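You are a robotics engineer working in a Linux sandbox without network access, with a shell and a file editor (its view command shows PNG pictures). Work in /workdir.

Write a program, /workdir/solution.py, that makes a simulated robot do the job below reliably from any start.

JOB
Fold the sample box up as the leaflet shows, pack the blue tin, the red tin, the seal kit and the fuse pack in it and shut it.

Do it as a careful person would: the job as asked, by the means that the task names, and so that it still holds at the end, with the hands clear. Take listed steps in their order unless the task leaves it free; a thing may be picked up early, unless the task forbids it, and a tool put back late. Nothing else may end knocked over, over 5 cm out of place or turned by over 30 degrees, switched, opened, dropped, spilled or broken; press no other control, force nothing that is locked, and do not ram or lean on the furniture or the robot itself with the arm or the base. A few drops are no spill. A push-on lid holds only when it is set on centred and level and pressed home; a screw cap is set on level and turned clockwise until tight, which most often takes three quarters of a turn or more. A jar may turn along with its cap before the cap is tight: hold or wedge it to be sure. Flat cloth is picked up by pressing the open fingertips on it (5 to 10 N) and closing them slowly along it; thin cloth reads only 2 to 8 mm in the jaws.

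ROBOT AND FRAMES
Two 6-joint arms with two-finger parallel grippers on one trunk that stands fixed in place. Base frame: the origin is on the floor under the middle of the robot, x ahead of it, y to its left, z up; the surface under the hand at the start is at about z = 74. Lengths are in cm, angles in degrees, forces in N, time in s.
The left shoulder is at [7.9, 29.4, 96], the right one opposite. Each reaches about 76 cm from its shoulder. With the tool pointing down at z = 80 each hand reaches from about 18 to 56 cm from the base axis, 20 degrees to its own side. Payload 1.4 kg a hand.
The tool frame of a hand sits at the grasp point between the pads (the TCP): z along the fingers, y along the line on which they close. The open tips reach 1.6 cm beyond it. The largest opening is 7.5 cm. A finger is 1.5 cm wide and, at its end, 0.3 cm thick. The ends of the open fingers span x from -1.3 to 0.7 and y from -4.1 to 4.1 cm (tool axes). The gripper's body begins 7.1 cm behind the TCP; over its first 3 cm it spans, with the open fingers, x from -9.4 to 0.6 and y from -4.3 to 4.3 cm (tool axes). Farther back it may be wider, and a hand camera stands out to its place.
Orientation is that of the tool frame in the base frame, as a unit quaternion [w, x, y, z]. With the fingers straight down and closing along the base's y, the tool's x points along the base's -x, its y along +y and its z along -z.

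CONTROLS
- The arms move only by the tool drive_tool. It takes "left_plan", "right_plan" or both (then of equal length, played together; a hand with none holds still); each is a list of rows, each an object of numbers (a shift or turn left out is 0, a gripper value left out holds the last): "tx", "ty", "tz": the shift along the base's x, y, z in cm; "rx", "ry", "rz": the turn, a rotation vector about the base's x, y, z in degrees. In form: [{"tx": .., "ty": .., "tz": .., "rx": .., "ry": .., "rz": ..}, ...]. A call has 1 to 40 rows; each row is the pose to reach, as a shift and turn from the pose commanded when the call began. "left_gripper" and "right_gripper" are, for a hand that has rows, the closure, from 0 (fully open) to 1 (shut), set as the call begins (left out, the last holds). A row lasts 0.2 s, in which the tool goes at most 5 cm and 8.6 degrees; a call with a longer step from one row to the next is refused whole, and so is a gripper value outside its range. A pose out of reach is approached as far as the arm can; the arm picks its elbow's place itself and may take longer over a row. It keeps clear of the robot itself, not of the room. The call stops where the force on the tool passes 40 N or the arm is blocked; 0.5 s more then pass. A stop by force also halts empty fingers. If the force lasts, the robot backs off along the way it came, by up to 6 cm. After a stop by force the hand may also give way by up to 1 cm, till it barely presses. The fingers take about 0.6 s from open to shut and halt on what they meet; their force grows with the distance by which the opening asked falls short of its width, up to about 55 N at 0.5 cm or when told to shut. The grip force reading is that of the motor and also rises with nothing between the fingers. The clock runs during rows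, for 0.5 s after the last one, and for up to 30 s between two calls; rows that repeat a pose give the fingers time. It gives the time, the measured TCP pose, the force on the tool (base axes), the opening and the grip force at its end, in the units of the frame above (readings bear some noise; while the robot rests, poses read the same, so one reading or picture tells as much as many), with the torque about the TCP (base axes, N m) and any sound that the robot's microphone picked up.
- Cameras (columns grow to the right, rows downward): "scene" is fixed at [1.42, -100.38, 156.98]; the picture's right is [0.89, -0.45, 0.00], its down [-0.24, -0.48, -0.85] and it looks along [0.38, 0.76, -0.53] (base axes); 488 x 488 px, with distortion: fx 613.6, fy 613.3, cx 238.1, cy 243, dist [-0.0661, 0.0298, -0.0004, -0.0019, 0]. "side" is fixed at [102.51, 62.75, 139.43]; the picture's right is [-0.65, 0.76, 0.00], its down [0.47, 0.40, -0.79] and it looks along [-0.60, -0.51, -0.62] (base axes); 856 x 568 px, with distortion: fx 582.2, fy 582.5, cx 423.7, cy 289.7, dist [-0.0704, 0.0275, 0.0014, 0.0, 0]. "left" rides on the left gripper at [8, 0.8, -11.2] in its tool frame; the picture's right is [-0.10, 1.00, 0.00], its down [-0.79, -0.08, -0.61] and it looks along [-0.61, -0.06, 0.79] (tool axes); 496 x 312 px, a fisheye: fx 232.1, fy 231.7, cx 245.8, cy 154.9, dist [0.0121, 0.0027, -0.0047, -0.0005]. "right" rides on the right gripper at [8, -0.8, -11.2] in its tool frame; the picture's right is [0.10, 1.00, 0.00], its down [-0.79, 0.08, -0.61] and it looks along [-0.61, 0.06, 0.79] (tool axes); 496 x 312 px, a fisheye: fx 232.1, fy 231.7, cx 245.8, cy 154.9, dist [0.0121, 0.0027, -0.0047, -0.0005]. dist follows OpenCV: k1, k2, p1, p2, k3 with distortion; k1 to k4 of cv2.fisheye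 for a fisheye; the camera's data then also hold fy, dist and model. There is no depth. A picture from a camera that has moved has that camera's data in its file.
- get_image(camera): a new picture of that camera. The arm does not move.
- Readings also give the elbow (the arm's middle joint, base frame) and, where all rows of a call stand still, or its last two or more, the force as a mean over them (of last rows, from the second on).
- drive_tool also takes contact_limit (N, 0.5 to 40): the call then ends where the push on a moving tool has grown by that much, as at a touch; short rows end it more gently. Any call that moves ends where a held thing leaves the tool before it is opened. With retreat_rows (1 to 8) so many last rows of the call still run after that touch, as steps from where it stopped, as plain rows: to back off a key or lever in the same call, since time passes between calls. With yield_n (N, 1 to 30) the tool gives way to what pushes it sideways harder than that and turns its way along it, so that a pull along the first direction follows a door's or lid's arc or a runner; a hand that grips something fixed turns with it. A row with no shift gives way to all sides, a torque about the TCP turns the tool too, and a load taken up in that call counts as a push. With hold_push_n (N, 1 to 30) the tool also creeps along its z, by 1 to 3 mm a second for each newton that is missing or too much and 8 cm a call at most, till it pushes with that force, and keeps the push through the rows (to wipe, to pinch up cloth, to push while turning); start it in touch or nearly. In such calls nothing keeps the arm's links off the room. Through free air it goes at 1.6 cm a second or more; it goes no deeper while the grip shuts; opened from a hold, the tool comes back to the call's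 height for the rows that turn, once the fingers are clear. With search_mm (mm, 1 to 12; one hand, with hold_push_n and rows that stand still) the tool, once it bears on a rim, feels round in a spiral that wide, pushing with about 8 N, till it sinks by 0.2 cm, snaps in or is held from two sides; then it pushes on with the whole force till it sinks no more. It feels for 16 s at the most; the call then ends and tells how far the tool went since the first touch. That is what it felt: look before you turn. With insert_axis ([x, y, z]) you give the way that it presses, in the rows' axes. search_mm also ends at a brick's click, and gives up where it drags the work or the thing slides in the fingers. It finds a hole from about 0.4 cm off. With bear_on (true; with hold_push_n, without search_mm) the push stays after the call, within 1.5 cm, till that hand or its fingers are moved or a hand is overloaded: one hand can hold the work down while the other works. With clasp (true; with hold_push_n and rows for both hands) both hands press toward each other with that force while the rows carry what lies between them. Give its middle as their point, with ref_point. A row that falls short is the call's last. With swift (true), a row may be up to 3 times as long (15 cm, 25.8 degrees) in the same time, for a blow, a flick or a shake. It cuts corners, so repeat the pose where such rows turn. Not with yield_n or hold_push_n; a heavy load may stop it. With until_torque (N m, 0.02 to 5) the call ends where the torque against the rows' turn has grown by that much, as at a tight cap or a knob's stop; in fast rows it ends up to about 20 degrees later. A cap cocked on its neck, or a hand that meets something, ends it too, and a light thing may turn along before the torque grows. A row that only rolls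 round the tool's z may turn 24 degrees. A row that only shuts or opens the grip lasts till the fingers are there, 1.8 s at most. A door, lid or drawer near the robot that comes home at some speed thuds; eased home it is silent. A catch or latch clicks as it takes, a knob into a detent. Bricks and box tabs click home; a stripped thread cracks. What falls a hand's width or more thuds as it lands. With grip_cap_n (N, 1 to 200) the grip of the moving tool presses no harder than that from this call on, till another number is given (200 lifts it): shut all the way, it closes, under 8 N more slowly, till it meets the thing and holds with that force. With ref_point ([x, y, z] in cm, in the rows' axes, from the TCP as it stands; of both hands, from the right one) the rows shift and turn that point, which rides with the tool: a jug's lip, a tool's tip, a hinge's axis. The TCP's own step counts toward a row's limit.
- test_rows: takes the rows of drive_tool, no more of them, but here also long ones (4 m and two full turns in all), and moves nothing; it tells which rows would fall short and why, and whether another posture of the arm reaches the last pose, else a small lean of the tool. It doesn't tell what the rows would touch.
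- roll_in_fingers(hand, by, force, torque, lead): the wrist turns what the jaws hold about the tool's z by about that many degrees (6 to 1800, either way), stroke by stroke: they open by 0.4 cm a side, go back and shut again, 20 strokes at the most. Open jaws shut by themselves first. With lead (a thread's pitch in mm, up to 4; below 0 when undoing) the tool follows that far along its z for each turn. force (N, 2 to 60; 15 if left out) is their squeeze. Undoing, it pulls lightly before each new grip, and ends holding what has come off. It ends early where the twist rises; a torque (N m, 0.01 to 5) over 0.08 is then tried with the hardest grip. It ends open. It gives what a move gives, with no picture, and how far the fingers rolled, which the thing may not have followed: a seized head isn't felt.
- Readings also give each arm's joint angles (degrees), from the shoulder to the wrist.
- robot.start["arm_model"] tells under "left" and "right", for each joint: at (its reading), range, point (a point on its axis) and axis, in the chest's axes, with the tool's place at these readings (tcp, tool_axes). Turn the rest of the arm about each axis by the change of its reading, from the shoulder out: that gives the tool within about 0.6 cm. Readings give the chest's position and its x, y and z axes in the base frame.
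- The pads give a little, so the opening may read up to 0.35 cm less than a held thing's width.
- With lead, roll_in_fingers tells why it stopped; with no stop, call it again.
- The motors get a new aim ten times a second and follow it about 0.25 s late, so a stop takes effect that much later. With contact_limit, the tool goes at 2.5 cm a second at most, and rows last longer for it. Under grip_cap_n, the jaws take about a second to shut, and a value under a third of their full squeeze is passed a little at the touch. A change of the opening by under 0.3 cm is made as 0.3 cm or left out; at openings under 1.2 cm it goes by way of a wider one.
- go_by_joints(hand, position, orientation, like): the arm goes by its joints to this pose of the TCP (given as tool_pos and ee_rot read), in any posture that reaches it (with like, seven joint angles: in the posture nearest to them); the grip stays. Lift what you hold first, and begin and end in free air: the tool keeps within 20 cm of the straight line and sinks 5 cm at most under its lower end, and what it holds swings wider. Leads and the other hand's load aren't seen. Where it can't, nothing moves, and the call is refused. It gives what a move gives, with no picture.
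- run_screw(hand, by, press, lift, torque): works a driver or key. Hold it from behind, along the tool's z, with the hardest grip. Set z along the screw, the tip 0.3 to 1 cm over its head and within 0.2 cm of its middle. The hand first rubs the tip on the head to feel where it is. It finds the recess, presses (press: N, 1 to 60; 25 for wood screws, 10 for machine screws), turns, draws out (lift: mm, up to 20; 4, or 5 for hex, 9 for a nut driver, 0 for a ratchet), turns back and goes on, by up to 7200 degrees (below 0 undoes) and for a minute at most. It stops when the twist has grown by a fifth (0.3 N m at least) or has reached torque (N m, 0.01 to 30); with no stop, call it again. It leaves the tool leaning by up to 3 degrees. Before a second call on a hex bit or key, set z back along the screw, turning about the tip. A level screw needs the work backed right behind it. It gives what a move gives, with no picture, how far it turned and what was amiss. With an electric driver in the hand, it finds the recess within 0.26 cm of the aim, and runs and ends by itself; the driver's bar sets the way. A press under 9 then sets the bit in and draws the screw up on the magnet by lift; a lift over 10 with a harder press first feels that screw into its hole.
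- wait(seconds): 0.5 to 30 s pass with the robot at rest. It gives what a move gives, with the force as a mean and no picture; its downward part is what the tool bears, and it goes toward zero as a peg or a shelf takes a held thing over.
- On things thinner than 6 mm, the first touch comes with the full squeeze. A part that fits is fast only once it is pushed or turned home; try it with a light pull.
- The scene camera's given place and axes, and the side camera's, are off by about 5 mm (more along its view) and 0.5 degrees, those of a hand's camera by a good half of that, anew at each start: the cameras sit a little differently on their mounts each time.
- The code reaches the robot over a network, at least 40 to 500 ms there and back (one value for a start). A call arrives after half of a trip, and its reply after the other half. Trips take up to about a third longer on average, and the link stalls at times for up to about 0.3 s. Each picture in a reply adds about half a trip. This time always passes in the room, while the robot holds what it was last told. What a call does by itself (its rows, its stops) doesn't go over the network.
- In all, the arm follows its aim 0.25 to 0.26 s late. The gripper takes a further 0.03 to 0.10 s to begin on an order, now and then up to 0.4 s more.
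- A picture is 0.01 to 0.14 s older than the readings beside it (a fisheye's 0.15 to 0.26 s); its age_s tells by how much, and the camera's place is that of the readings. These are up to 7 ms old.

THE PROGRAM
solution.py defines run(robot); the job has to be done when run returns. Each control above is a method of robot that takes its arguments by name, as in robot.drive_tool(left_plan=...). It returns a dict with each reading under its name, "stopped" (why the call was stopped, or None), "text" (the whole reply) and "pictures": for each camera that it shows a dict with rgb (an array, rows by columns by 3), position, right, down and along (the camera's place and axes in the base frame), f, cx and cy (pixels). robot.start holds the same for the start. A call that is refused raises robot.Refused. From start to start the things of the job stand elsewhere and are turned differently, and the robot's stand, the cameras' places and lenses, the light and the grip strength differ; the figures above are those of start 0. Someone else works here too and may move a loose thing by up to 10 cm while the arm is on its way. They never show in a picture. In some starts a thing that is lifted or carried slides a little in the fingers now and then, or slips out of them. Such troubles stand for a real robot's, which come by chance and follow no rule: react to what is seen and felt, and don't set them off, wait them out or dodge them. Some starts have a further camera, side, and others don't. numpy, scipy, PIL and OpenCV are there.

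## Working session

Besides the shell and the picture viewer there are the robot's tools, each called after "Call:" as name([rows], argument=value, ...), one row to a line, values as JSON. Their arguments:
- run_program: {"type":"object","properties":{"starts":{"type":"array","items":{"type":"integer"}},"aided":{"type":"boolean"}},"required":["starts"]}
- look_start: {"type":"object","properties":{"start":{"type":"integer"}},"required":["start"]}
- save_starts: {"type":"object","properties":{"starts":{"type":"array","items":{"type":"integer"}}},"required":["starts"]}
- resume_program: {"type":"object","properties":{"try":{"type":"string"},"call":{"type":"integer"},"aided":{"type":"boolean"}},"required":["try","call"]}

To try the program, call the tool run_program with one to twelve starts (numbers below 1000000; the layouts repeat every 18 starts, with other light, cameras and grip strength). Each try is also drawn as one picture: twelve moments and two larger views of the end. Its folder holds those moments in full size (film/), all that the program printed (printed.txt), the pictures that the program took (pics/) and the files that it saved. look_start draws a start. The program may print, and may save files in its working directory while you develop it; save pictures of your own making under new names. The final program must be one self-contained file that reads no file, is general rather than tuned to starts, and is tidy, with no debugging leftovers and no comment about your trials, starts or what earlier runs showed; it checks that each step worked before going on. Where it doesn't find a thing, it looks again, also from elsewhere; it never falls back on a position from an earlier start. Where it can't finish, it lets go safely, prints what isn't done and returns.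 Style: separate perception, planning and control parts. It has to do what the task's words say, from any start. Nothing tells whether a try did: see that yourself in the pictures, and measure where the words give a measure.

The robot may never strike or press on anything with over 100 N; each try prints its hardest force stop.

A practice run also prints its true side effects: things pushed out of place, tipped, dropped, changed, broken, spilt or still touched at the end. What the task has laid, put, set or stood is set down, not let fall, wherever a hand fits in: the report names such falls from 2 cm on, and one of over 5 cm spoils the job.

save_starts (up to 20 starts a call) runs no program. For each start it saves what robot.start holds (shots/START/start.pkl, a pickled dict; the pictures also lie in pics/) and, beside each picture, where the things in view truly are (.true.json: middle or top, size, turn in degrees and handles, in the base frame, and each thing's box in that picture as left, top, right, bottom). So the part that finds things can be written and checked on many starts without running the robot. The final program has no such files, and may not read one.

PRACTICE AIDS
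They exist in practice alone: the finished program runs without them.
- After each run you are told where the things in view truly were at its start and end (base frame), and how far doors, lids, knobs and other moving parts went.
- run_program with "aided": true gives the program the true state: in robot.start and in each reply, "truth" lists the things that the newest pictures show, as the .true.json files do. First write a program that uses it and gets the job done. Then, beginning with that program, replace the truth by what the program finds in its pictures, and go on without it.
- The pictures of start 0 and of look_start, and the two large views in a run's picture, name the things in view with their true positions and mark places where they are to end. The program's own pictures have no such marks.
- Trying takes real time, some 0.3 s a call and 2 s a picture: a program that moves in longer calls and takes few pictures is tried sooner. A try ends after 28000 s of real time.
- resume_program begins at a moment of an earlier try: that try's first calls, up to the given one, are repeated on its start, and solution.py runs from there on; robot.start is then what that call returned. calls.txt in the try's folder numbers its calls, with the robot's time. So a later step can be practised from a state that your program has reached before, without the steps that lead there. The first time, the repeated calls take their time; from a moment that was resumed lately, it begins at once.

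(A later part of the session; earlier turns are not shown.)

```bash
cd /workdir; cat src/3_planning.py
```

```text
# =============================================================================
# Planning
# =============================================================================

TIP = vec(0.6, 0, 1.6)
OPEN = 7.5
DOWN = np.diag([-1.0, 1, -1])
BEAM_FRONT, BEAM_TOP = 16.0, 100.0

# Balls (x, y, z, radius in tool axes) that make up a finger, from its pad, and the rest of a hand.
FINGER_BALLS = np.array([(0.2, 0.2, 1.2, 0.4), (-1, 0.2, 0.6, 0.4), (0, 0.4, -1, 0.7), (-3, 0.3, -1, 0.6),
                         (-5, 0.4, -2.7, 0.7), (-7, 0.4, -4.2, 0.7), (-9, 0.4, -5.6, 0.8), (0, 0.5, -3.5, 1),
                         (-3, 0.3, -4.5, 1.4)])
HAND_BALLS = np.array([(x, y, -8.3, 2.2) for x in (-1.5, -7.3) for y in (-5, 0, 5)] +
                      [(-4.4, 0, -12, 4.5), (-4.4, 0, -17, 4.5), (7.3, 0, -11.5, 2.5), (3, 0, -11, 2)])


class Way(namedtuple('Way', 'position axes force torque', defaults=(NONE, NONE))):
    """A pose of a hand, with the force and the torque that it is to exert there."""

    @property
    def tip(self):
        return self.position + self.axes @ TIP

    def shifted(self, by):
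        return self._replace(position=self.position + by)

    def backed(self, by):
        """This pose drawn back along the fingers, exerting nothing."""
        return Way(self.position - self.axes[:, 2] * by, self.axes)

    def resembles(self, other):
        return norm(self.tip - other.tip) < 3 and norm(turn_of(self.axes @ other.axes.T)) < 10

    def toward(self, other, share):
        axes = turn(turn_of(other.axes @ self.axes.T) * share) @ self.axes
        tip, force, torque = (a + (b - a) * share for a, b in
                              ((self.tip, other.tip), (self.force, other.force), (self.torque, other.torque)))
        return Way(tip - axes @ TIP, axes, force, torque)


def tool_axes(along, camera):
    along = unit(along)
    across = unit(camera - along * (camera @ along))
    return np.stack([across, np.cross(along, across), along], 1)


def aim(box, tip, along, camera, finger=NONE, push=NONE, twist=NONE):
    """A way given in box axes. finger leads from between the fingertips to the one that is meant."""
    frame = box.frame()[0]
    axes, tip, force = tool_axes(frame @ along, frame @ camera), box.world(tip), frame @ push
    position = tip - axes @ TIP - frame @ finger
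    return Way(position, axes, force, np.cross((tip - position) / 100, force) + box.mirror * frame @ twist)


def astride(box, v, z, slant=0, finger=0, push=(0, 0), u=-1.5):
    """A hand that closes along V, its fingers leaning toward the lid by slant.

    (u, v, z) is the place of the fingertip that lies by finger toward the lid from the middle.
    """
    rock = turn(U * slant)
    return aim(box, vec(u, v, z), rock @ -Z, -U, rock @ V * finger, vec(0, *push))


def crease_moment(angle, length):
    return 0.0006 * length * (8 + 0.38 * angle)


# --- the arms ----------------------------------------------------------------

Posture = namedtuple('Posture', 'position axes joints spindles')


class Chain:
    """Kinematics of an arm with soft joints, which stand a little off their readings."""

    STIFFNESS = np.radians([80, 80, 80, 10, 10, 10])
    GIVE = vec(0, 0.08, 0, 0.85, 0.4, 0)
    WEIGHTS = 9.81 * vec(0, 1.47, 0.98, 0.47, 0.4, 0.7)

    def __init__(self, start, hand):
        model = start['arm_model'][hand]
        chest, origin = np.array(start['chest axes'], float).T, vec(*start['chest position'])
        used = norm(np.array(model['axis'], float)) > 0.5
        self.rest, self.limits = np.array(model['at'])[used], np.array(model['range'])[used]
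        self.joints = np.array(model['point'])[used] @ chest.T + origin
        self.spindles = unit(np.array(model['axis'])[used] @ chest.T)
        self.position, self.axes = chest @ model['tcp'] + origin, turn(turn_of(chest @ np.array(model['tool_axes']).T))
        self.offsets = np.zeros(6)
        joints = self.joints
        self.heading = atan(*(joints[1] - joints[0])[1::-1])
        ahead = vec(cos(self.heading), sin(self.heading), 0)
        wrist = joints[5] + self.spindles[5] * ((joints[4] - joints[5]) @ self.spindles[5])
        links = np.diff([joints[1], joints[2], joints[3], wrist], axis=0)
        self.wrist, self.lengths = self.axes.T @ (wrist - self.position), norm(links)
        self.slopes = (atan(links @ ahead, links[:, 2]) + [180, 0, 0]) % 360 - [180, 0, 0]
        self.shoulder = (joints[1] - joints[0]) @ ahead

    def posture(self, angles):
        axes, shift, joints, spindles = np.eye(3), NONE, [], []
        for joint, spindle, change in zip(self.joints, self.spindles, angles - self.rest):
            joints.append(axes @ joint + shift)
            spindles.append(axes @ spindle)
            axes = axes @ turn(spindle * change)
            shift = joints[-1] - axes @ joint
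        return Posture(axes @ self.position + shift, axes @ self.axes, np.array(joints), np.array(spindles))

    def way(self, angles):
        return Way(*self.posture(angles)[:2])

    def solve(self, way):
        """Joint angles for a pose, and by how much the arm is too short for it."""
        def between(a, b, about):
            return atan(np.linalg.det([a, b, about]), a @ b)

        wrist = way.position + way.axes @ self.wrist - self.joints[0]
        heading = atan(wrist[1], wrist[0])
        ahead = vec(cos(heading), sin(heading), 0)
        upper, fore, short = self.lengths
        last = atan(way.axes[:, 2] @ ahead, way.axes[2, 2]) % 360
        out = wrist @ ahead - self.shoulder - short * sin(last)
        up = wrist[2] + self.joints[0, 2] - self.joints[1, 2] - short * cos(last)
        span = np.hypot(out, up)
        bend = np.degrees(np.arccos(np.clip((span ** 2 - upper ** 2 - fore ** 2) / (2 * upper * fore), -1, 1)))
        first = atan(out, up) - atan(fore * sin(bend), upper + fore * cos(bend))
        pitches = np.diff(vec(first, first + bend, last) - self.slopes, prepend=0)
        swing, spindles = wrap(heading - self.heading) * self.spindles[0, 2], self.spindles
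        left = (turn(spindles[0] * swing) @ turn(spindles[1] * pitches.sum())).T @ way.axes @ self.axes.T
        angles = self.rest + vec(swing, *pitches, between(spindles[5], left @ spindles[5], spindles[4]),
                                 between(left.T @ spindles[4], spindles[4], spindles[5]))
        angles[5] = wrap(angles[5])
        return angles, max(0, span - upper - fore)

    def torques(self, angles, way):
        """The torques that the arm's weight puts on the joints, and those that the way's push takes."""
        position, axes, joints, spindles = self.posture(angles)
        middles = np.vstack([joints[0], (joints[1:4] + joints[2:5]) / 2, joints[5], position + axes @ (-4.4, 0, -9.5)])
        arms = np.triu(np.ones((6, 6)))[..., None] * (middles - joints[:, None]) * self.WEIGHTS[:, None] / 100
        weight = (np.cross(arms.sum(1), -Z) * spindles).sum(1)
        return weight, ((np.cross((position - joints) / 100, way.force) + way.torque) * spindles).sum(1)

    def actual(self, read, exerting=Way(NONE, DOWN)):
        """Where the hand truly is when it reads as this pose."""
        angles = self.solve(read)[0]
        weight, push = self.torques(angles, exerting)
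        return self.way(angles + self.offsets + self.GIVE * (weight - push))

    def drive(self, way):
        """The motor angles at a way, those to command for its push, and the arm's shortfall."""
        angles, shortfall = self.solve(way)
        weight, push = self.torques(angles, way)
        motors = angles - self.offsets - self.GIVE * (weight - push)
        return motors, motors + push / self.STIFFNESS, shortfall

    def leeway(self, angles):
        return min((angles - self.limits[:, 0]).min(), (self.limits[:, 1] - angles).min(), angles[2] - 12)

    def margin(self, way):
        """How many degrees the arm has to spare for a way; below zero it can't be reached."""
        motors, command, shortfall = self.drive(way)
        rest, lead = self.way(motors), self.way(command)
        strain = min(12.4 - norm(lead.position - rest.position), 22 - norm(turn_of(lead.axes @ rest.axes.T)))
        return min(self.leeway(motors), self.leeway(command), 3 * beam_clearance(hand_balls(lead, OPEN)),
                   10 * strain) - 100 * shortfall

    def balls(self, angles, gap, load=0):
        posture = self.posture(angles)
        elbow, wrist, knuckle = posture.joints[2:5]
        links = np.vstack([np.linspace(elbow, wrist, 5), knuckle])
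        return np.vstack([hand_balls(posture, gap, load), np.c_[links, np.full(6, 5.0)]])


def hand_balls(way, gap, load=0):
    """The balls of a hand in the base frame; load is the radius of a thing that it holds."""
    finger = FINGER_BALLS + (0, gap / 2, 0, 0)
    held = [(-0.5 + (load - 1) * cos(a), (load - 1) * sin(a), 1, 1.1) for a in range(0, 360, 45) if load]
    balls = np.vstack([finger, finger * (1, -1, 1, 1), HAND_BALLS, np.reshape(held, (-1, 4))])
    return np.c_[balls[:, :3] @ way.axes.T + way.position, balls[:, 3]]


def beam_clearance(balls):
    """How far the balls stay from the beam that carries the arms."""
    return np.maximum(balls[:, 0] - balls[:, 3] - BEAM_FRONT, balls[:, 2] - balls[:, 3] - BEAM_TOP).min()


class Room:
    """What an arm has to keep clear of: points, the balls of the other arm, the table and the beam."""

    def __init__(self, points, other):
        self.tree, self.other = cKDTree(points), other

    def around(self, balls):
        apart = norm(balls[:, None, :3] - self.other[:, :3]) - balls[:, 3:] - self.other[:, 3]
        return min((self.tree.query(balls[:, :3])[0] - balls[:, 3]).min(), apart.min() - 2, beam_clearance(balls) + 1)

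    def clearance(self, balls):
        return min(self.around(balls), (balls[:, 2] - balls[:, 3]).min() - TABLE)


def routes(chain, start, goal, room, gap, load=0):
    """Lists of ways that lead from start to goal with room to spare, the shortest first."""
    def clearance(angles):
        return min(room.clearance(chain.balls(angles, gap, load)), chain.leeway(angles) / 2)

    def clear(angles):
        position = chain.way(angles).position
        needed = min(2.5, *(spare + 0.25 * norm(position - end.position) for spare, end in zip(spares, (start, goal))))
        return clearance(angles) > needed - 0.4

    def leg(a, b):
        return np.linspace(stops[a], stops[b], int(abs((stops[a] - stops[b]) * pace).max() / 3) + 2)[1:]

    def passable(a, b):
        if (a, b) not in known:
            known[a, b] = all(clear(angles) for angles in chance.permutation(leg(a, b)))
        return known[a, b]

    def ways(path):
        return [chain.way(angles) for a, b in zip(path, path[1:]) for angles in leg(a, b)][:-1] + [goal]

    pace, known, chance = vec(1.3, 1.3, 1, 0.7, 0.7, 0.5), {}, np.random.default_rng()
    stops = [chain.solve(start)[0], chain.solve(goal)[0]]
    spares = [clearance(angles) for angles in stops]
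    if passable(0, 1):
        yield ways([0, 1])
    vias = [way for end in (start, goal) for by in (4, 9, 14) for way in (end.backed(by), end.shifted(Z * by))]
    for share in np.clip(chance.uniform(-0.3, 1.3, 300), 0, 1):
        way = chain.way(stops[0] + (stops[1] - stops[0]) * share)
        vias.append(Way(way.position + chance.normal(Z * 5, (7, 9, 6)), turn(chance.normal(0, 10, 3)) @ way.axes))
    stops += [angles for angles, shortfall in map(chain.solve, vias) if not shortfall and clear(angles)][:100]
    length = norm((np.array(stops)[:, None] - stops) * pace) + 8
    length[0, 1] = np.inf
    for _ in range(2500):
        before, path = dijkstra(length, indices=0, return_predecessors=True)[1], [1]
        while path[0] > 0:
            path.insert(0, before[path[0]])
        if path[0] < 0:
            return
        legs = list(zip(path, path[1:]))
        blocked = next((pair for pair in legs if not passable(*pair)), None)
        if blocked is None:
            yield ways(path)
        length[blocked or legs[len(legs) // 2]] = np.inf


Sighting = namedtuple('Sighting', 'read camera fit mount')


def camera_move(read, actual, mount, camera):
    """Shift and turn from a hand camera's given pose to its true one."""
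    position = actual.position + actual.axes @ (read.axes.T @ (camera - read.position) + mount[:3])
    return np.r_[position - camera, turn_of(actual.axes @ turn(mount[3:]) @ read.axes.T)]


def fit_arms(chains, sightings, blank):
    """Joint offsets and camera mounts that explain both hands' views of the blank, and where it truly lies."""
    def misses(state):
        spin, middle, out = turn(Z * state[2]), blank.world(NONE), [state[:3] / 0.5]
        for chain, seen, own in zip(chains, sightings, state[3:].reshape(2, 12)):
            chain.offsets = own[:6]
            out += [own[:6] / (0.6, 1, 1, 2, 2, 1.5), (own[6:9] - np.median([s.mount for s in seen], 0)) / 0.07, own[9:] / 0.3]
            for s in seen:
                model, move = camera_move(s.read, chain.actual(s.read), own[6:], s.camera), s.fit.moves
                place = middle + spin @ (s.camera + move[:3] - middle) + vec(*state[:2], 0)
                miss = np.r_[s.camera + model[:3] - place, turn_of(turn(model[3:]) @ (spin @ turn(move[3:])).T)]
                doubt = 0.5 * np.linalg.inv(s.fit.information) + np.diag(np.repeat((0.07, 0.12), 3) ** 2)
                out.append(np.linalg.solve(np.linalg.cholesky(doubt), miss))
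        return np.concatenate(out)

    chains = [copy.copy(chain) for chain in chains]
    state = least_squares(misses, np.zeros(27), loss='soft_l1', f_scale=2, max_nfev=25).x
    blank = blank.but({name: blank[name] + change for name, change in zip(('x', 'y', 'yaw'), state)})
    return state[3:].reshape(2, 2, 6), blank, np.sqrt(np.mean(misses(state) ** 2))


# --- the box -----------------------------------------------------------------

# Places (x, y, yaw) of the box at which the hands can do each part of the folding.
FOR_NEAR_SIDE, FOR_FAR_SIDE, FOR_FRONT = (40.8, -4, 0), (34.5, -4, -5), (35.6, -4, -5)
FOR_LID, FOR_WINGS, FOR_PACKING = (38, -7, 5), (41.5, -8, 21), (38, -5, 3)

Edge = namedtuple('Edge', 'crease outward width camera pitches sideways')
EDGES = {'far side': Edge((HALF_WIDTH, -5), U, 4.93, -V, (10, -5), 3),
         'near side': Edge((-HALF_WIDTH, -5), -U, 4.93, -V, (15, 15), 3)}


class Bite:
    """Raising a panel off the table: one finger pins the card behind the crease, the other draws the panel up."""

    PRESS = 24

    def __init__(self, box, edge, angle):
        self.box, self.edge, self.pitch = box, edge, edge.pitches[int(angle > 7)]
        self.steep = angle > 24
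        self.span = 7.1 if self.steep else 6.65
        self.depth = min(6, self.span - edge.width * cos(angle if self.steep else max(0, angle - 8)))

    def way(self, rock=-2, gap=OPEN, height=0, press=0, moment=0, out=0):
        edge, hinge = self.edge, np.cross(self.edge.outward, Z)
        rocked = turn(hinge * rock)
        return aim(self.box, vec(*edge.crease, CARD + height) - edge.outward * (self.depth - out),
                   rocked @ lean(self.pitch, -edge.camera), rocked @ edge.camera, -rocked @ edge.outward * gap / 2,
                   -(Z + edge.outward * edge.sideways / self.PRESS) * press, hinge * moment)

    def rocked(self, rock, gap):
        return self.way(rock, gap, press=self.PRESS, moment=min(0.2, rock * 0.015))

    def gap(self, rock, angle):
        """The opening at which the tip of the drawing finger holds the panel at an angle."""
        return (self.depth * sin(angle) + CARD) / sin(angle - rock)


def slope(angle):
    """The directions along a panel that rises toward the lid by an angle, and out of its inner face."""
    return vec(0, cos(angle), sin(angle)), vec(0, -sin(angle), cos(angle))


def behind_front(angle, radius):
    """The place (v, z) and the push of a fingertip that holds the front flap up at an angle."""
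    return (-HALF_DEPTH - radius * cos(angle) - 0.25 * sin(angle), CARD / 2 + radius * sin(angle) - 0.25 * cos(angle),
            vec(sin(angle), cos(angle) / 2) * 28 / radius)


def on_lid(back, lid, along, off=0):
    """A point of the lid's outer face, for these slopes of the back wall and of the lid."""
    hinge = vec(0, HALF_DEPTH, CARD / 2) + slope(back)[0] * WALL
    return hinge + slope(lid)[0] * along - slope(lid)[1] * (CARD / 2 + off)


def slide_path(box, goal):
    """Places on the way of a slide, which keeps to the robot's side of the straight line."""
    lead = 2 if goal['x'] < box['x'] else 1
    return [box.but({name: box[name] + (goal[name] - box[name]) * min(1, share * (lead if name == 'x' else 1))
                     for name in ('x', 'y', 'yaw')}) for share in np.linspace(0, 1, 5)]


def swept_cells(box):
    """The cells of the table that the box and the fingers pass over during the folding."""
    def patch(box, near, far):
        return box.world([(-4, near, 0), (6, near, 0), (6, far, 0), (-4, far, 0)])

    tray = box.but(dict.fromkeys([name for name in CREASES if 'side' in name or 'ear' in name] + ['front', 'top', 'inner'], 90))
    boxes = slide_path(box, box.placed(*FOR_NEAR_SIDE)) + [box.placed(*FOR_FAR_SIDE), tray.placed(*FOR_LID)]
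    outlines = [outline for b in boxes + [tray.placed(*FOR_WINGS).but(back=30)] for outline in b.outlines()]
    outlines += [patch(box.placed(*FOR_FRONT), -25, -19), patch(box.placed(*FOR_LID), 35, 42)]
    return cells_under(outlines)


# --- the things --------------------------------------------------------------

Grip = namedtuple('Grip', 'name arm heading slant width gap')


def holding_way(foot, heading, slant=0):
    """The hand that holds a thing, its camera toward heading and its fingers leaning the other way by slant."""
    camera = vec(cos(heading), sin(heading), 0)
    axes = tool_axes(lean(slant, -camera), camera)
    return Way(foot + camera * (1.1 - slant / 30) + Z * 0.35 - axes @ TIP, axes)


def grips(thing, arms):
    """The ways of taking a thing, the safest first."""
    kind = thing.kind
    sides = [(0, kind.width), (180, kind.width)]
    if not kind.round and kind.length < OPEN - 1:
        sides += [(90, kind.length), (270, kind.length)]
    options = [(slant + 2 * abs(askew) * (not kind.round) + 10 * (width > kind.width),
                Grip(thing['name'], arm, thing['yaw'] + side + askew, slant, width,
                     width + 1.3 if thing.in_tray else OPEN))
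               for arm in arms for slant in (0, 14, 28, 40, 46, 51) for side, width in sides
               for askew in (range(0, 180, 15) if kind.round else (0, -13, 13, -25, 25))]
    return sorted(options, key=lambda option: option[0])


def usable(arm, way, room, gap):
    """How much room and reach an arm has to spare for setting down or taking up at a way."""
    reach = min(arm.chain.margin(way), arm.chain.margin(way.backed(6))) / 4
    if reach < 0.5:
        return min(reach, 0)
    balls = [arm.chain.balls(arm.chain.solve(w)[0], gap) for w in (way, way.backed(3), way.backed(6))]
    return min(reach, *(room.around(b) + 0.5 for b in balls))


def slots(box, thing, others, arm):
    """Free places for a thing in the box, as (foot, heading), those on the arm's own side first."""
    places = []
    for row in (arm.side * box.mirror, -arm.side * box.mirror):
        v = 7.7 - thing.kind.length / 2 if row > 0 else thing.kind.length / 2 - 6.4
        toward = box.frame()[0] @ V * row
        places += [(box.world(vec(u, v, CARD)), atan(toward[1], toward[0])) for u in (4.3, -4.3)]
    return [place for place in places if all(norm(other.foot - place[0]) > 5 for other in others)]


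def lies_well(thing, box):
    """Whether a thing in the tray leaves room for the wings and the flap of the lid."""
    u, v, _ = box.local(thing.corners()).T
    return abs(u).max() < 8.5 and v.min() > -7.5 and v.max() < 9.5


def free_spots(thing, others, free, shoulder):
    """Places on free cells of the table that an arm reaches with ease, the nearest to the thing first."""
    cells, spare = GRID[::4, ::4], distance_to(~free)[::4, ::4]
    reach = norm(cells[..., :2] - shoulder[:2])
    good = (spare > thing.radius + 3) & (reach > 25) & (reach < 47) & (cells[..., 0] > 27)
    for other in others:
        good &= norm(cells - other.foot) > thing.radius + other.radius + 4.5
    return sorted(cells[good], key=lambda cell: norm(cell - thing.foot))
```

```bash
cd /workdir; cat src/4_control.py
```

```text
# =============================================================================
# Control
# =============================================================================

Row = namedtuple('Row', 'command way')


class Arm:
    """One arm: it goes by ways, and makes their pushes by leading the soft joints."""

    def __init__(self, rig, hand):
        self.rig, self.hand, self.side = rig, hand, 1 if hand == 'left' else -1
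        self.chain, self.mount = Chain(rig.reply, hand), np.zeros(6)
        self.command = self.way = self.read()
        self.holding, self.bracing, self.trim = None, False, NONE

    @property
    def gap(self):
        return self.rig.reply[self.hand + '_finger_gap']

    def read(self):
        w, x, y, z = self.rig.reply[self.hand + '_ee_rot']
        return Way(vec(*self.rig.reply[self.hand + '_tool_pos']), Rotation.from_quat((x, y, z, w)).as_matrix())

    def pose(self):
        return self.chain.actual(self.read(), self.way)

    def balls(self):
        return self.chain.balls(self.chain.solve(self.pose())[0], self.gap)

    def anchor(self, command):
        """Command a pose outright. Rows count from the commanded pose, which a stop leaves in doubt."""
        x, y, z, w = Rotation.from_matrix(command.axes).as_quat().tolist()
        try:
            self.rig.note(self.rig.robot.go_by_joints(hand=self.hand, position=command.position.tolist(), orientation=[w, x, y, z],
                                                      like=self.rig.reply[self.hand + '_joint angles']))
        except self.rig.robot.Refused:
            pass
        self.command = command

    def resync(self):
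        self.anchor(self.read())
        self.way = self.chain.actual(self.command)

    def astray(self):
        read = self.read()
        return norm(read.position - self.command.position) > 1.1 or norm(turn_of(read.axes @ self.command.axes.T)) > 2

    def reaches(self, *ways, margin=2):
        return all(self.chain.margin(way) > margin for way in ways)

    def rows(self, ways, step=4.0, spin=7.5):
        def command(way):
            _, angles, shortfall = self.chain.drive(way)
            if shortfall > 3:
                raise Trouble(f'the {self.hand} arm is too short for a move')
            return self.chain.way(angles).shifted(self.trim)

        def count(a, b, step, spin):
            return max(1, int(np.ceil(max(norm(b.position - a.position) / step, norm(turn_of(b.axes @ a.axes.T)) / spin))))

        rows = [Row(self.command, self.way)]
        for goal in ways:
            first = rows[-1]
            for share in np.linspace(0, 1, count(first.command, command(goal), step, spin) + 1)[1:]:
                way, last = first.way.toward(goal, share), rows[-1].command
                target = command(way)
                parts = count(last, target, 4.7, 8.3)
                rows += [Row(last.toward(target, (part + 1) / parts), way) for part in range(parts)]
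        return rows[1:]

    def plan(self, rows):
        steps, spin = [], NONE
        for row in rows:
            short = turn_of(row.command.axes @ self.command.axes.T)
            spin = min(short, short - 360 * unit(short), key=lambda other: norm(other - spin))
            steps.append(np.r_[row.command.position - self.command.position, spin])
        return {self.hand + '_plan': [dict(zip(('tx', 'ty', 'tz', 'rx', 'ry', 'rz'), step.tolist())) for step in steps]}

    def move(self, *ways, gap=None, cap=None, step=4.0, spin=7.5):
        self.rig.play({self: self.rows(ways, step, spin)}, gap, cap)

    def grip(self, gap, rows=1, cap=None):
        self.rig.play({self: [Row(self.command, self.way)] * rows}, gap, cap)

    def settle(self):
        """Make up for sag and friction in free air. The correction is kept until the hand travels on."""
        for _ in range(3):
            lag = self.way.tip - self.pose().tip
            if norm(lag) < 0.25:
                break
            self.trim = np.clip(self.trim + lag, -1.2, 1.2)
            self.move(self.way)

    def allows(self, rows):
        """Whether the robot would go through these rows without falling short."""
        every = len(rows) // 40 + 1
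        return 'short by' not in self.rig.robot.test_rows(**self.plan(rows[::-every][::-1]))['text']


class Rig:
    """The robot, with its latest readings and what it has heard."""

    def __init__(self, robot):
        self.robot, self.reply, self.clicks = robot, robot.start, 0
        self.arms = [Arm(self, hand) for hand in ('right', 'left')]
        self.tints = {name: table_tint(picture) for name, picture in robot.start['pictures'].items()}

    def listen(self, reply):
        self.clicks += sum(line.count('click') for line in reply['text'].splitlines() if line.startswith('heard'))
        return reply

    def note(self, reply):
        self.reply = self.listen(reply)

    def wait(self, seconds):
        self.note(self.robot.wait(seconds=seconds))
        stopped = self.reply['stopped']
        if stopped:
            for arm in self.arms:
                arm.resync()
            raise Trouble(f'the robot stopped ({stopped})')

    def picture(self, camera):
        return dict(self.listen(self.robot.get_image(camera=camera))['pictures'][camera], table=self.tints[camera])

    def play(self, plans, gap=None, cap=None):
        """Go through the rows of one or both arms. Card that slides in the fingers or a small shortfall doesn't end the move."""
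        while any(plans.values()):
            length = min(20, max(map(len, plans.values())))
            played = {arm: (rows + length * [rows[-1] if rows else Row(arm.command, arm.way)])[:length]
                      for arm, rows in plans.items()}
            call = {} if cap is None else {'grip_cap_n': cap}
            for arm, rows in played.items():
                call.update(arm.plan(rows))
                if gap is not None:
                    call[arm.hand + '_gripper'] = float(np.clip(1 - gap / OPEN, 0, 1))
            self.note(self.robot.drive_tool(**call))
            stopped, text = self.reply['stopped'], self.reply['text']
            idle = {arm: arm.way for arm in self.arms if arm not in plans}
            for arm in self.arms:
                if stopped or f'{arm.hand} hand out of reach' in text:
                    arm.resync()
                elif arm in played:
                    arm.command, arm.way = played[arm][-1]
            if 'left the tool' in (stopped or '') and not any(arm.holding for arm in plans):
                self.play({arm: arm.rows([way]) for arm, way in idle.items()})
                done = int(re.search(r'stopped in row (\d+)', text)[1])
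                plans = {arm: arm.rows([row.way for row in rows[done:] or played[arm][-1:]]) for arm, rows in plans.items()}
            elif stopped or not all(arm.way.resembles(rows[-1].way) for arm, rows in played.items()):
                raise Trouble(f'a move was cut short ({stopped or "out of reach"})')
            elif 'out of reach' in text:
                plans = {arm: arm.rows([row.way for row in rows[length:]]) for arm, rows in plans.items()}
            else:
                plans = {arm: rows[length:] for arm, rows in plans.items()}


class Workplace:
    """What is known of the box, the things and the table, with the looking and travelling that rest on it."""

    def __init__(self, robot):
        self.rig = Rig(robot)
        self.arms = self.rig.arms
        self.fixed = {name: np.zeros(6) for name in ('scene', 'side') if name in robot.start['pictures']}
        self.box, self.things, self.packed = None, {}, []
        self.top, self.edge, self.furniture = None, None, np.full((1, 3), 999.0)

    @property
    def front(self):
        """The arm on the side of the front wall."""
        return self.arms[bool(self.box) and self.box.mirror < 0]

    @property
    def back(self):
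        return self.other(self.front)

    def other(self, arm):
        return self.arms[arm is self.arms[0]]

    def expect(self, changes):
        self.box = self.box.but(changes)

    def view(self, camera, slack=(0.4, 0.4)):
        """A new view from an arm or from a fixed camera."""
        if camera in self.fixed:
            return View(self.rig.picture(camera), slack).moved(self.fixed[camera])
        view = View(self.rig.picture(camera.hand), slack)
        return view.moved(camera_move(camera.read(), camera.pose(), camera.mount, view.position))

    def look(self, *arms, creases=None):
        """Find the box anew, and the angles of the creases that are in doubt. The first arm's view decides where it is."""
        slack = 0.08 if any(arm.bracing for arm in self.arms) else 1.5
        spread = {'x': slack, 'y': slack, 'yaw': 2 * slack, **(creases or {})}
        cameras, views = [*arms, *self.fixed], []
        for camera in cameras:
            views.append(self.view(camera, (0.4, 0.4) if views else (0.1, 0.25)))
            if creases and len(views) < min(3, len(cameras)):
                continue
            fit = fit_box(self.box, views, spread)
            if fit.support > 0.6 and max(fit.doubt['x'], fit.doubt['y']) < 0.4:
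                break
        else:
            guesses = [self.box.but(x=self.box['x'] + x, y=self.box['y'] + y) for x in (-6, 0, 6) for y in (-6, 0, 6)]
            guess = max((search_box(guess, views, {'x': 8, 'y': 8, 'yaw': 15}) for guess in guesses),
                        key=lambda guess: overlap(guess, views))
            fit = max(fit, fit_box(guess, views, {**spread, 'x': 1.5, 'y': 1.5, 'yaw': 3}), key=lambda fit: fit.support)
            if fit.support < 0.35:
                raise Trouble('the box is not seen as it should be')
        self.box = fit.box
        return fit

    def room(self, arm, without=None):
        held = arm.holding and arm.holding.name
        points = [self.furniture] + ([self.box.surface()] if self.box else [])
        points += [thing.corners() for name, thing in self.things.items() if name not in (without, held)]
        return Room(np.vstack(points), self.other(arm).balls())

    def travel(self, arm, goal, gap=None, cap=None):
        """Take a hand through free air to a pose."""
        load, arm.trim = self.things[arm.holding.name].radius if arm.holding else 0, NONE
        found = routes(arm.chain, arm.pose(), goal, self.room(arm), max(arm.gap, gap or 0), load)
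        for route, _ in zip(found, range(8)):
            rows = arm.rows(route + [goal])
            if len(rows) < 5 or arm.allows(rows):
                self.rig.play({arm: rows}, gap, cap)
                if arm.astray():
                    arm.anchor(arm.command)
                return
        raise Trouble(f'the {arm.hand} hand finds no free way')

    def approach(self, arm, way_for, gap=None, cap=None, helpers=(), **look):
        """Travel to a pose that goes with the box and look from there; follow the box if it has been moved."""
        for _ in range(4):
            before = self.box
            self.travel(arm, way_for(before), gap, cap)
            self.look(arm, *helpers, **look)
            if self.box.distance(before) < 2.5:
                return
        raise Trouble('the box does not keep its place')

    def park(self, arm):
        rest = Way(vec(31, 38 * arm.side, 95), DOWN)
        if norm(arm.way.position - rest.position) > 1 or arm.gap < 7:
            self.travel(arm, rest, OPEN)
```

```bash
cd /workdir; sed -n 1,420p src/5_steps.py
```

```text
# =============================================================================
# The job
# =============================================================================
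# --- getting to know the place -----------------------------------------------

# Poses for looking at the blank: shift from its base in x and to the arm's side, height, yaw, roll and pitch.
LOOKOUTS = ((-1, 6, 90, -10, 0, 0), (0, 4, 88, -80, -15, 0), (2, 5, 86, 10, -20, 0), (4, 2, 90, -30, 0, -15),
            (0, -2, 87, 15, 12, 5))


def locate_blank(place):
    for arm in place.arms:
        place.park(arm)
    views = [place.view(name, (0.6, 0.5)) for name in place.fixed] + [place.view(arm, (1, 3)) for arm in place.arms]
    fit = find_blank(views)
    if fit.support < 0.4:
        raise Trouble('the flat box is not found')
    place.box = fit.box


def sight_blank(place, arm):
    """An arm's views of the flat blank from several poses."""
    box, sightings = place.box, []
    for x, y, z, yaw, roll, pitch in LOOKOUTS:
        axes = turn(vec(roll * arm.side, pitch, 0)) @ turn(Z * yaw * arm.side) @ DOWN
        wanted = Way(vec(min(box['x'], 42) + x, box['y'] + 6 * box.mirror + y * arm.side, z), axes)
        ways = [wanted.toward(Way(vec(38, 18 * arm.side, 87), axes), share) for share in np.linspace(0, 1, 12)]
        place.travel(arm, next((way for way in ways if arm.reaches(way, margin=6)), ways[-1]), OPEN)
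        view = View(place.rig.picture(arm.hand), (1, 3))
        fit = fit_camera(box, view)
        if fit.support > 0.6:
            sightings.append(Sighting(arm.read(), view.position, fit, fit_mount(view, *arm.read()[:2])))
    place.park(arm)
    if len(sightings) < 3:
        raise Trouble(f'the {arm.hand} hand does not see the flat box well')
    return sightings


def calibrate(place):
    """Find the blank, and learn from it how far the arms and the cameras are off."""
    locate_blank(place)
    sightings = [sight_blank(place, arm) for arm in place.arms]
    errors, place.box, misfit = fit_arms([arm.chain for arm in place.arms], sightings, place.box)
    if misfit > 2.5:
        raise Trouble('the views of the flat box do not agree')
    for arm, (offsets, mount) in zip(place.arms, errors):
        arm.chain.offsets, arm.mount = offsets, mount
        arm.way = arm.chain.actual(arm.command)
    views = [View(place.rig.picture(name), (0.6, 0.5)) for name in place.fixed]
    place.fixed = dict(zip(place.fixed, refine_box(place.box, views, {}).moves))


def sweep_views(place):
    """Views of the whole table."""
    views = []
    for arm in place.arms:
        place.travel(arm, Way(vec(42, 36 * arm.side, 93), tool_axes(lean(22, X), -X)), OPEN)
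        views.append(place.view(arm))
        place.park(arm)
        views.append(place.view(arm))
    return views + [place.view(name) for name in place.fixed]


def take_stock(place):
    views = sweep_views(place)
    found = {name: find_thing(name, views, place.box) for name in THINGS}
    place.things = {name: thing for name, thing in found.items() if thing}
    place.top, place.edge = find_table(views, place.box, place.things.values())
    place.furniture = np.vstack([place.furniture[:1], find_furniture(place.top)])


# --- moving the things -------------------------------------------------------

def look_into_tray(place, name):
    """Find a thing in the tray from above, or give None."""
    arm = place.back
    place.park(place.front)
    place.approach(arm, lambda box: aim(box, vec(0, 1, 12), -Z, V), OPEN)
    thing = find_packed(name, place.view(arm), place.box)
    place.park(arm)
    return thing


def find_again(place, name):
    """Look for a thing in the tray, if that is made, and all over the table."""
    place.things.pop(name, None)
    thing = place.box['front'] > 80 and look_into_tray(place, name) or find_thing(name, sweep_views(place), place.box)
    if thing is None:
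        raise Trouble(f'the {name} is not found')
    place.things[name] = thing


def look_closely(place, arm, name):
    """Find a thing from a hand that hovers over where it was; tells whether it is still there."""
    before, view = place.things[name], place.view(arm)
    thing = find_packed(name, view, place.box) if before.in_tray else find_thing(name, [view], place.box, near=before)
    if thing is None:
        find_again(place, name)
        return False
    place.things[name] = thing = thing.but(yaw=before['yaw'] + wrap(2 * (thing['yaw'] - before['yaw'])) / 2)
    return norm(thing.foot - before.foot) < 2 and (thing.kind.round or abs(thing['yaw'] - before['yaw']) < 15)


def choose_grip(place, name, upright=False):
    thing, best = place.things[name], None
    rooms = {arm: place.room(arm, without=name) for arm in place.arms}
    for cost, grip in grips(thing, sorted(place.arms, key=lambda arm: -arm.side * thing['y'])[:1]):
        if (upright and cost) or (best and cost > best[0]):
            break
        spare = usable(grip.arm, holding_way(thing.foot, grip.heading, grip.slant), rooms[grip.arm], grip.gap)
        if spare > 0.5 and (best is None or cost + 3 * max(0, 4 - spare) < best[0]):
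            best = cost + 3 * max(0, 4 - spare), grip


def pick(place, name, upright=False):
    """Take a thing up. Gives the grip, or None if no grip of the kind asked for reaches it."""
    for _ in range(5):
        if name not in place.things:
            find_again(place, name)
        grip, before = choose_grip(place, name, upright), place.things[name]
        if grip is None:
            return None
        arm = grip.arm
        place.travel(arm, holding_way(before.foot, grip.heading, grip.slant).backed(6), OPEN, 14)
        if not look_closely(place, arm, name):
            continue
        thing = place.things[name]
        grip = grip._replace(heading=grip.heading + (0 if thing.kind.round else thing['yaw'] - before['yaw']))
        way = holding_way(thing.foot, grip.heading, grip.slant)
        if not arm.reaches(way):
            continue
        arm.move(way.backed(3), way, gap=grip.gap, step=1.5)
        arm.grip(0, rows=6, cap=14)
        if abs(arm.gap - grip.width) < 0.7:
            arm.holding = grip
            arm.move(way.shifted(Z * 2), way.backed(4).shifted(Z * 2), step=2)
            return grip
        arm.grip(grip.gap)
        arm.move(way.backed(6))
    raise Trouble(f'the {name} cannot be taken')


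def set_down(place, arm, foot, heading):
    grip = arm.holding
    way, thing = holding_way(foot, heading, grip.slant), place.things[grip.name]
    arm.move(way.shifted(Z * 1.5), step=2)
    arm.move(way.shifted(-Z * 0.4), step=0.6)
    arm.grip(min(OPEN, arm.gap + 1.2), rows=3)
    arm.holding = None
    place.things[grip.name] = thing.but(x=foot[0], y=foot[1], z=foot[2], yaw=thing['yaw'] + heading - grip.heading)
    arm.move(way.backed(3), way.backed(7), step=2)


def set_aside(place, arm, taken):
    """Set what an arm holds down on a spot that is easy to reach and lies outside the cells that are taken."""
    grip, shoulder, room = arm.holding, arm.chain.joints[0], place.room(arm)
    thing = place.things[grip.name]
    others = [other for other in place.things.values() if other is not thing]
    for foot in free_spots(thing, others, place.top & (taken == 0), shoulder):
        heading = grip.heading + atan(*(foot - shoulder)[1::-1]) - atan(*(thing.foot - shoulder)[1::-1])
        way = holding_way(foot, heading, grip.slant)
        if usable(arm, way, room, OPEN) > 1.5:
            place.travel(arm, way.shifted(Z * 4))
            return set_down(place, arm, foot, heading)
    raise Trouble(f'there is no room for the {grip.name}')


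def put_aside(place, name, taken):
    grip = pick(place, name)
    if grip is None:
        raise Trouble(f'the {name} is out of reach')
    set_aside(place, grip.arm, taken)


def make_room(place):
    """Move the things aside that lie where the box is folded."""
    swept = swept_cells(place.box)
    for name, thing in list(place.things.items()):
        if sample(distance_to(swept), on_grid(thing.corners())).min() < 2:
            put_aside(place, name, swept)
    for arm in place.arms:
        place.park(arm)


def lay_in_tray(place, arm):
    thing = place.things[arm.holding.name]
    others = [place.things[name] for name in place.packed]

    def slot(box):
        for foot, heading in slots(box, thing, others, arm):
            if arm.reaches(holding_way(foot, heading), holding_way(foot, heading).shifted(Z * 7)):
                return foot, heading
        raise Trouble(f'no place in the box is free for the {arm.holding.name}')

    place.approach(arm, lambda box: holding_way(*slot(box)).shifted(Z * 7))
    arm.move(holding_way(*slot(place.box)).shifted(Z * 7))
    set_down(place, arm, *slot(place.box))


def pack(place, name):
    for _ in range(3):
        grip = pick(place, name, upright=True)
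        if grip is None and place.things[name].in_tray:
            break
        if grip is None:
            put_aside(place, name, cells_under(place.box.outlines()))
            continue
        lay_in_tray(place, grip.arm)
        look_closely(place, grip.arm, name)
        place.park(grip.arm)
        if place.things[name].in_tray and lies_well(place.things[name], place.box):
            break
    if not place.things[name].in_tray:
        raise Trouble(f'the {name} does not lie in the box')
    place.packed.append(name)


# --- folding -----------------------------------------------------------------

def slide_blank(place, station):
    """Slide the box to a place, under two hands that press on its base and on its lid."""
    arms = {place.front: (-6, 20), place.back: (22, -20)}
    goal = place.box.placed(*station)

    def way(box, arm, z, press=0, pull=NONE):
        v, slant = arms[arm]
        tip, push = goal.local(box.world(vec(along[arm], v, z))), pull @ goal.frame()[0] - Z * press
        return aim(goal, tip, lean(slant, V), -U, push=push)

    def both(ways_for, step):
        place.rig.play({arm: arm.rows(ways_for(arm), step) for arm in arms})

    def pulling(arm, path):
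        pulls = [6 * unit(way(b, arm, 0).position - way(a, arm, 0).position) for a, b in zip(path, path[1:])]
        return [way(box, arm, CARD, 12, pull) for box, pull in zip(path, pulls[:1] + pulls)]

    for _ in range(5):
        if place.box.distance(goal) < 1.4:
            return
        farthest = -1.5 if place.box['far front ear'] > 30 else 1 if place.box['far side'] > 20 else 7
        along = {arm: np.clip(38 - (place.box.world(V * v)[0] + goal.world(V * v)[0]) / 2, -7, farthest)
                 for arm, (v, _) in arms.items()}
        place.travel(place.back, way(place.box, place.back, 7), 0, 15)
        place.approach(place.front, lambda box: way(box, place.front, 7), 0, 15, helpers=[place.back])
        if norm(place.back.way.tip - way(place.box, place.back, 7).tip) > 3:
            continue
        path = slide_path(place.box, goal)
        both(lambda arm: [way(path[0], arm, 1.5), way(path[0], arm, CARD, 12)], 2)
        ways = {arm: pulling(arm, path) for arm in arms}
        ends = {arm: arm.pose().tip + ways[arm][-1].tip - ways[arm][0].tip for arm in arms}
        count = int(place.box.distance(goal) / 3) + 2
        place.rig.play({arm: arm.rows([a.toward(b, (i + 1) / count) for a, b in zip([arm.way] + ways[arm], ways[arm])
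                                       for i in range(count)]) for arm in arms})
        for _ in range(3):
            lags = {arm: (ends[arm] - arm.pose().tip) * (1, 1, 0) for arm in arms}
            if max(map(norm, lags.values())) > 0.3:
                both(lambda arm: [arm.way.shifted(lags[arm] / max(1, norm(lags[arm]) / 1.5))], 0.5)
        both(lambda arm: [way(goal, arm, CARD, 6), way(goal, arm, 3), way(goal, arm, 7)], 2)
        place.box = goal
        place.look(place.front, place.back)
    if place.box.distance(goal) > 2.5:
        raise Trouble('the box does not slide to its place')


def bite(place, edge, angle, peak=0):
    """Raise a panel further, and if it stands high enough fold it over as far as peak, so that its crease takes a set.

    Tells whether the fingers got as far as that.
    """
    arm, plan = place.front, Bite(place.box, edge, angle)
    rock = next((rock for rock in range(26 if angle < 8 else 40, 14, -2)
                 if arm.reaches(plan.rocked(rock, 6 - 2 * plan.steep), plan.rocked(rock, 3), margin=3 if edge.outward @ U > 0 else 9)), 16)
    out, moment, over = float(angle > 12), -0.5 if angle < 8 else -0.2, False
    arm.move(plan.way(height=6, out=out), plan.way(height=1.2, out=out), gap=OPEN, step=2.5)
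    arm.move(plan.way(height=0.7, out=out), plan.way(height=0.5), plan.way(), plan.way(press=plan.PRESS, moment=moment), step=1.5)
    try:
        if not plan.steep:
            arm.move(plan.way(gap=plan.span, press=plan.PRESS, moment=moment), gap=plan.span - 1, cap=10)
            arm.grip(plan.span - 1, cap=13)
        for r in np.linspace(0, rock, 5)[1:]:
            gap = max(plan.gap(r, 90 + r), arm.gap - (1.1 if plan.steep else 0.45))
            arm.move(plan.rocked(r, gap + 0.15), gap=gap, cap=13 if plan.steep else 10, spin=5.5)
        over = plan.steep and arm.gap < plan.gap(rock, 90 + rock) + 0.9
        for share in (0.3, 0.55, 0.8, 1) if over else ():
            r = rock - 7 * share
            gap = plan.gap(r, 90 + rock + (peak - 90 - rock) * share)
            arm.move(*2 * [plan.way(r, gap, press=plan.PRESS + 3, moment=-0.2)], gap=min(gap, arm.gap - 0.3), cap=34)
    except Trouble:
        arm.move(plan.rocked(rock, arm.gap))
    place.rig.wait(3)
    arm.move(plan.way(10, press=3), gap=OPEN)
    arm.move(plan.way(height=2), plan.way(height=8))
    return over


def brace_way(box, v, toward, z=CARD, press=0, slant=25):
    """Shut fingers that hold the box down, with the hand leaning out of the other's way."""
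    return aim(box, vec(0, v, z), lean(slant, toward), -toward, push=-Z * press)


def brace(place, arm, v, toward, press, slant=25):
    if arm.bracing:
        return
    before = place.box
    place.approach(arm, lambda box: brace_way(box, v, toward, 8, 0, slant), 0, 15)
    if place.box.distance(before) < 1.3:
        place.box = before
    arm.move(brace_way(place.box, v, toward, 1.2, 0, slant), brace_way(place.box, v, toward, CARD, press, slant), step=2)
    arm.bracing = True


def unbrace(arm):
    arm.bracing = False
    arm.move(arm.pose(), arm.pose().shifted(Z * 8))


def raise_side(place, side):
    name, ears = side + ' side', [f'{side} {end} ear' for end in ENDS]
    station, creases, folds = FOR_FAR_SIDE, doubts(8, name), 0
    if side == 'near':
        overhanging = place.edge + 16.3 > FOR_NEAR_SIDE[0]
        station = (place.edge + 13, *FOR_NEAR_SIDE[1:]) if overhanging else FOR_NEAR_SIDE
    for count in range(16):
        if place.box.distance(place.box.placed(*station)) > (3 if count else 1.4):
            slide_blank(place, station)
        watch = brace_way(place.box.placed(*station), 22, -V, 13)
        if norm(place.back.way.tip - watch.tip) > 1:
            place.travel(place.back, watch, 0, 15)
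        place.approach(place.front, lambda box: Bite(box, EDGES[name], box[name]).way(height=8), OPEN,
                       helpers=[place.back], creases=creases)
        angle = place.box[name]
        folds += angle > 66
        if angle > 89 - min(folds, 8):
            return
        if bite(place, EDGES[name], angle, min(170, 156 + 5 * max(1, folds))):
            place.expect({name: max(angle, 70)})
            creases = {name: 35, **doubts(18, *ears)}
        else:
            place.expect({name: angle + 13})
            creases = doubts(22, name)
    raise Trouble(f'the {name} does not stay up')


def fold_ear(place, arm, side, end):
    name, inward, out = f'{side} {end} ear', -U * SIDES[side], V * ENDS[end]

    def way(box, angle, height=0, off=0, moment=0, least=-90):
        along, facing = (out * cos(a) + inward * sin(a) for a in (angle, max(angle, least)))
        tip = out * EAR_CREASE - inward * (HALF_WIDTH + off) + along * (5.2 if side == 'far' else 3.7) + Z * (3 + height)
        return aim(box, tip, -Z, facing * SIDES[side], twist=np.cross(out, inward) * moment)

    def first(box):
        """The least angle at which the wrist can line the fingers up with the ear."""
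        return next((a for a in box[name] + np.arange(0, 60, 3) if arm.reaches(way(box, a), way(box, a, 5), margin=4)), 40)

    def over(box, height):
        return way(box, box[name], height, 3 * cos(box[side + ' side']), least=first(box))

    place.approach(arm, lambda box: over(box, 5), 5, creases=doubts(10, name))
    box, angle = place.box, first(place.box)
    arm.move(over(box, 3), over(box, 0), step=1.5)
    arm.settle()
    arm.move(over(box, 0).toward(way(box, angle), 0.5), way(box, angle), gap=1.5, cap=30)
    arm.grip(0)
    if not 0.08 < arm.gap < 0.7:
        raise Trouble(f'the {name} is not between the fingers')
    arm.move(*[way(box, a, moment=0.08) for a in (20, 45, 75, 105, 135, 161, 161) if a > angle])
    arm.move(way(box, 125), way(box, 88))
    held = arm.gap > 0.08
    arm.grip(2.5)
    arm.move(way(box, 88, 5))
    place.expect({name: 82})
    place.look(arm, place.other(arm), creases=doubts(25, name))
    if not held or place.box[name] < 30:
        raise Trouble(f'the {name} does not stay in')
    place.expect({name: 82})


def fold_ears(place, end):
    arm, holder = (place.front, place.back)[::-ENDS[end]]
    if place.box.distance(place.box.placed(*FOR_FRONT)) > 2.5:
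        slide_blank(place, FOR_FRONT)
    place.travel(arm, brace_way(place.box, 20 * ENDS[end], -V * ENDS[end], 11))
    brace(place, holder, -16.5 * ENDS[end], V * ENDS[end], 15)
    for side in SIDES:
        if place.box[f'{side} {end} ear'] < 70:
            fold_ear(place, arm, side, end)
    unbrace(holder)


def raise_front(place):
    """Lift the box by its near side to get a finger under the front flap, and push the front wall up."""
    arm, holder = place.front, place.back

    def holding(box, z, push=NONE):
        return aim(box, vec(-HALF_WIDTH - 2.5 * cos(box['near side']), 6, z), -Z, V, push=push)

    def under(v, z, push=(0, 0)):
        return astride(place.box, v, z, 45, -2.8, push, u=-0.5)

    if place.box.distance(place.box.placed(*FOR_FRONT)) > 2.5:
        slide_blank(place, FOR_FRONT)
    place.travel(arm, under(-23, 9), 5.6)
    place.approach(holder, lambda box: holding(box, 8), 4.5, helpers=[arm])
    holder.move(holding(place.box, 7), holding(place.box, 2), step=2)
    holder.grip(0, rows=3, cap=50)
    if not 0.08 < holder.gap < 0.7:
        raise Trouble('the near side is not between the fingers')
    holder.move(holding(place.box, 4.8))
    arm.move(under(-23, 4), under(-21.5, 0.5), under(-17.8, 0.5), step=2)
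    holder.move(holding(place.box, 2, vec(0, -3, -12)), step=1.5)
    arm.move(under(*behind_front(15, 8.7)), under(*behind_front(30, 8.3)), step=1)
    arm.move(*[under(*behind_front(angle, radius)) for angle, radius in ((50, 6.8), (70, 6), (91, 6))], step=1.5)
    place.rig.wait(3)
    arm.move(under(*behind_front(60, 6)), under(-15.5, 4), under(-21, 9.5))
    holder.move(holding(place.box, 2), gap=3)
    holder.move(holding(place.box, 8))
    place.expect({'front': 50})
    place.look(holder, arm, creases=doubts(14, 'front'))
```

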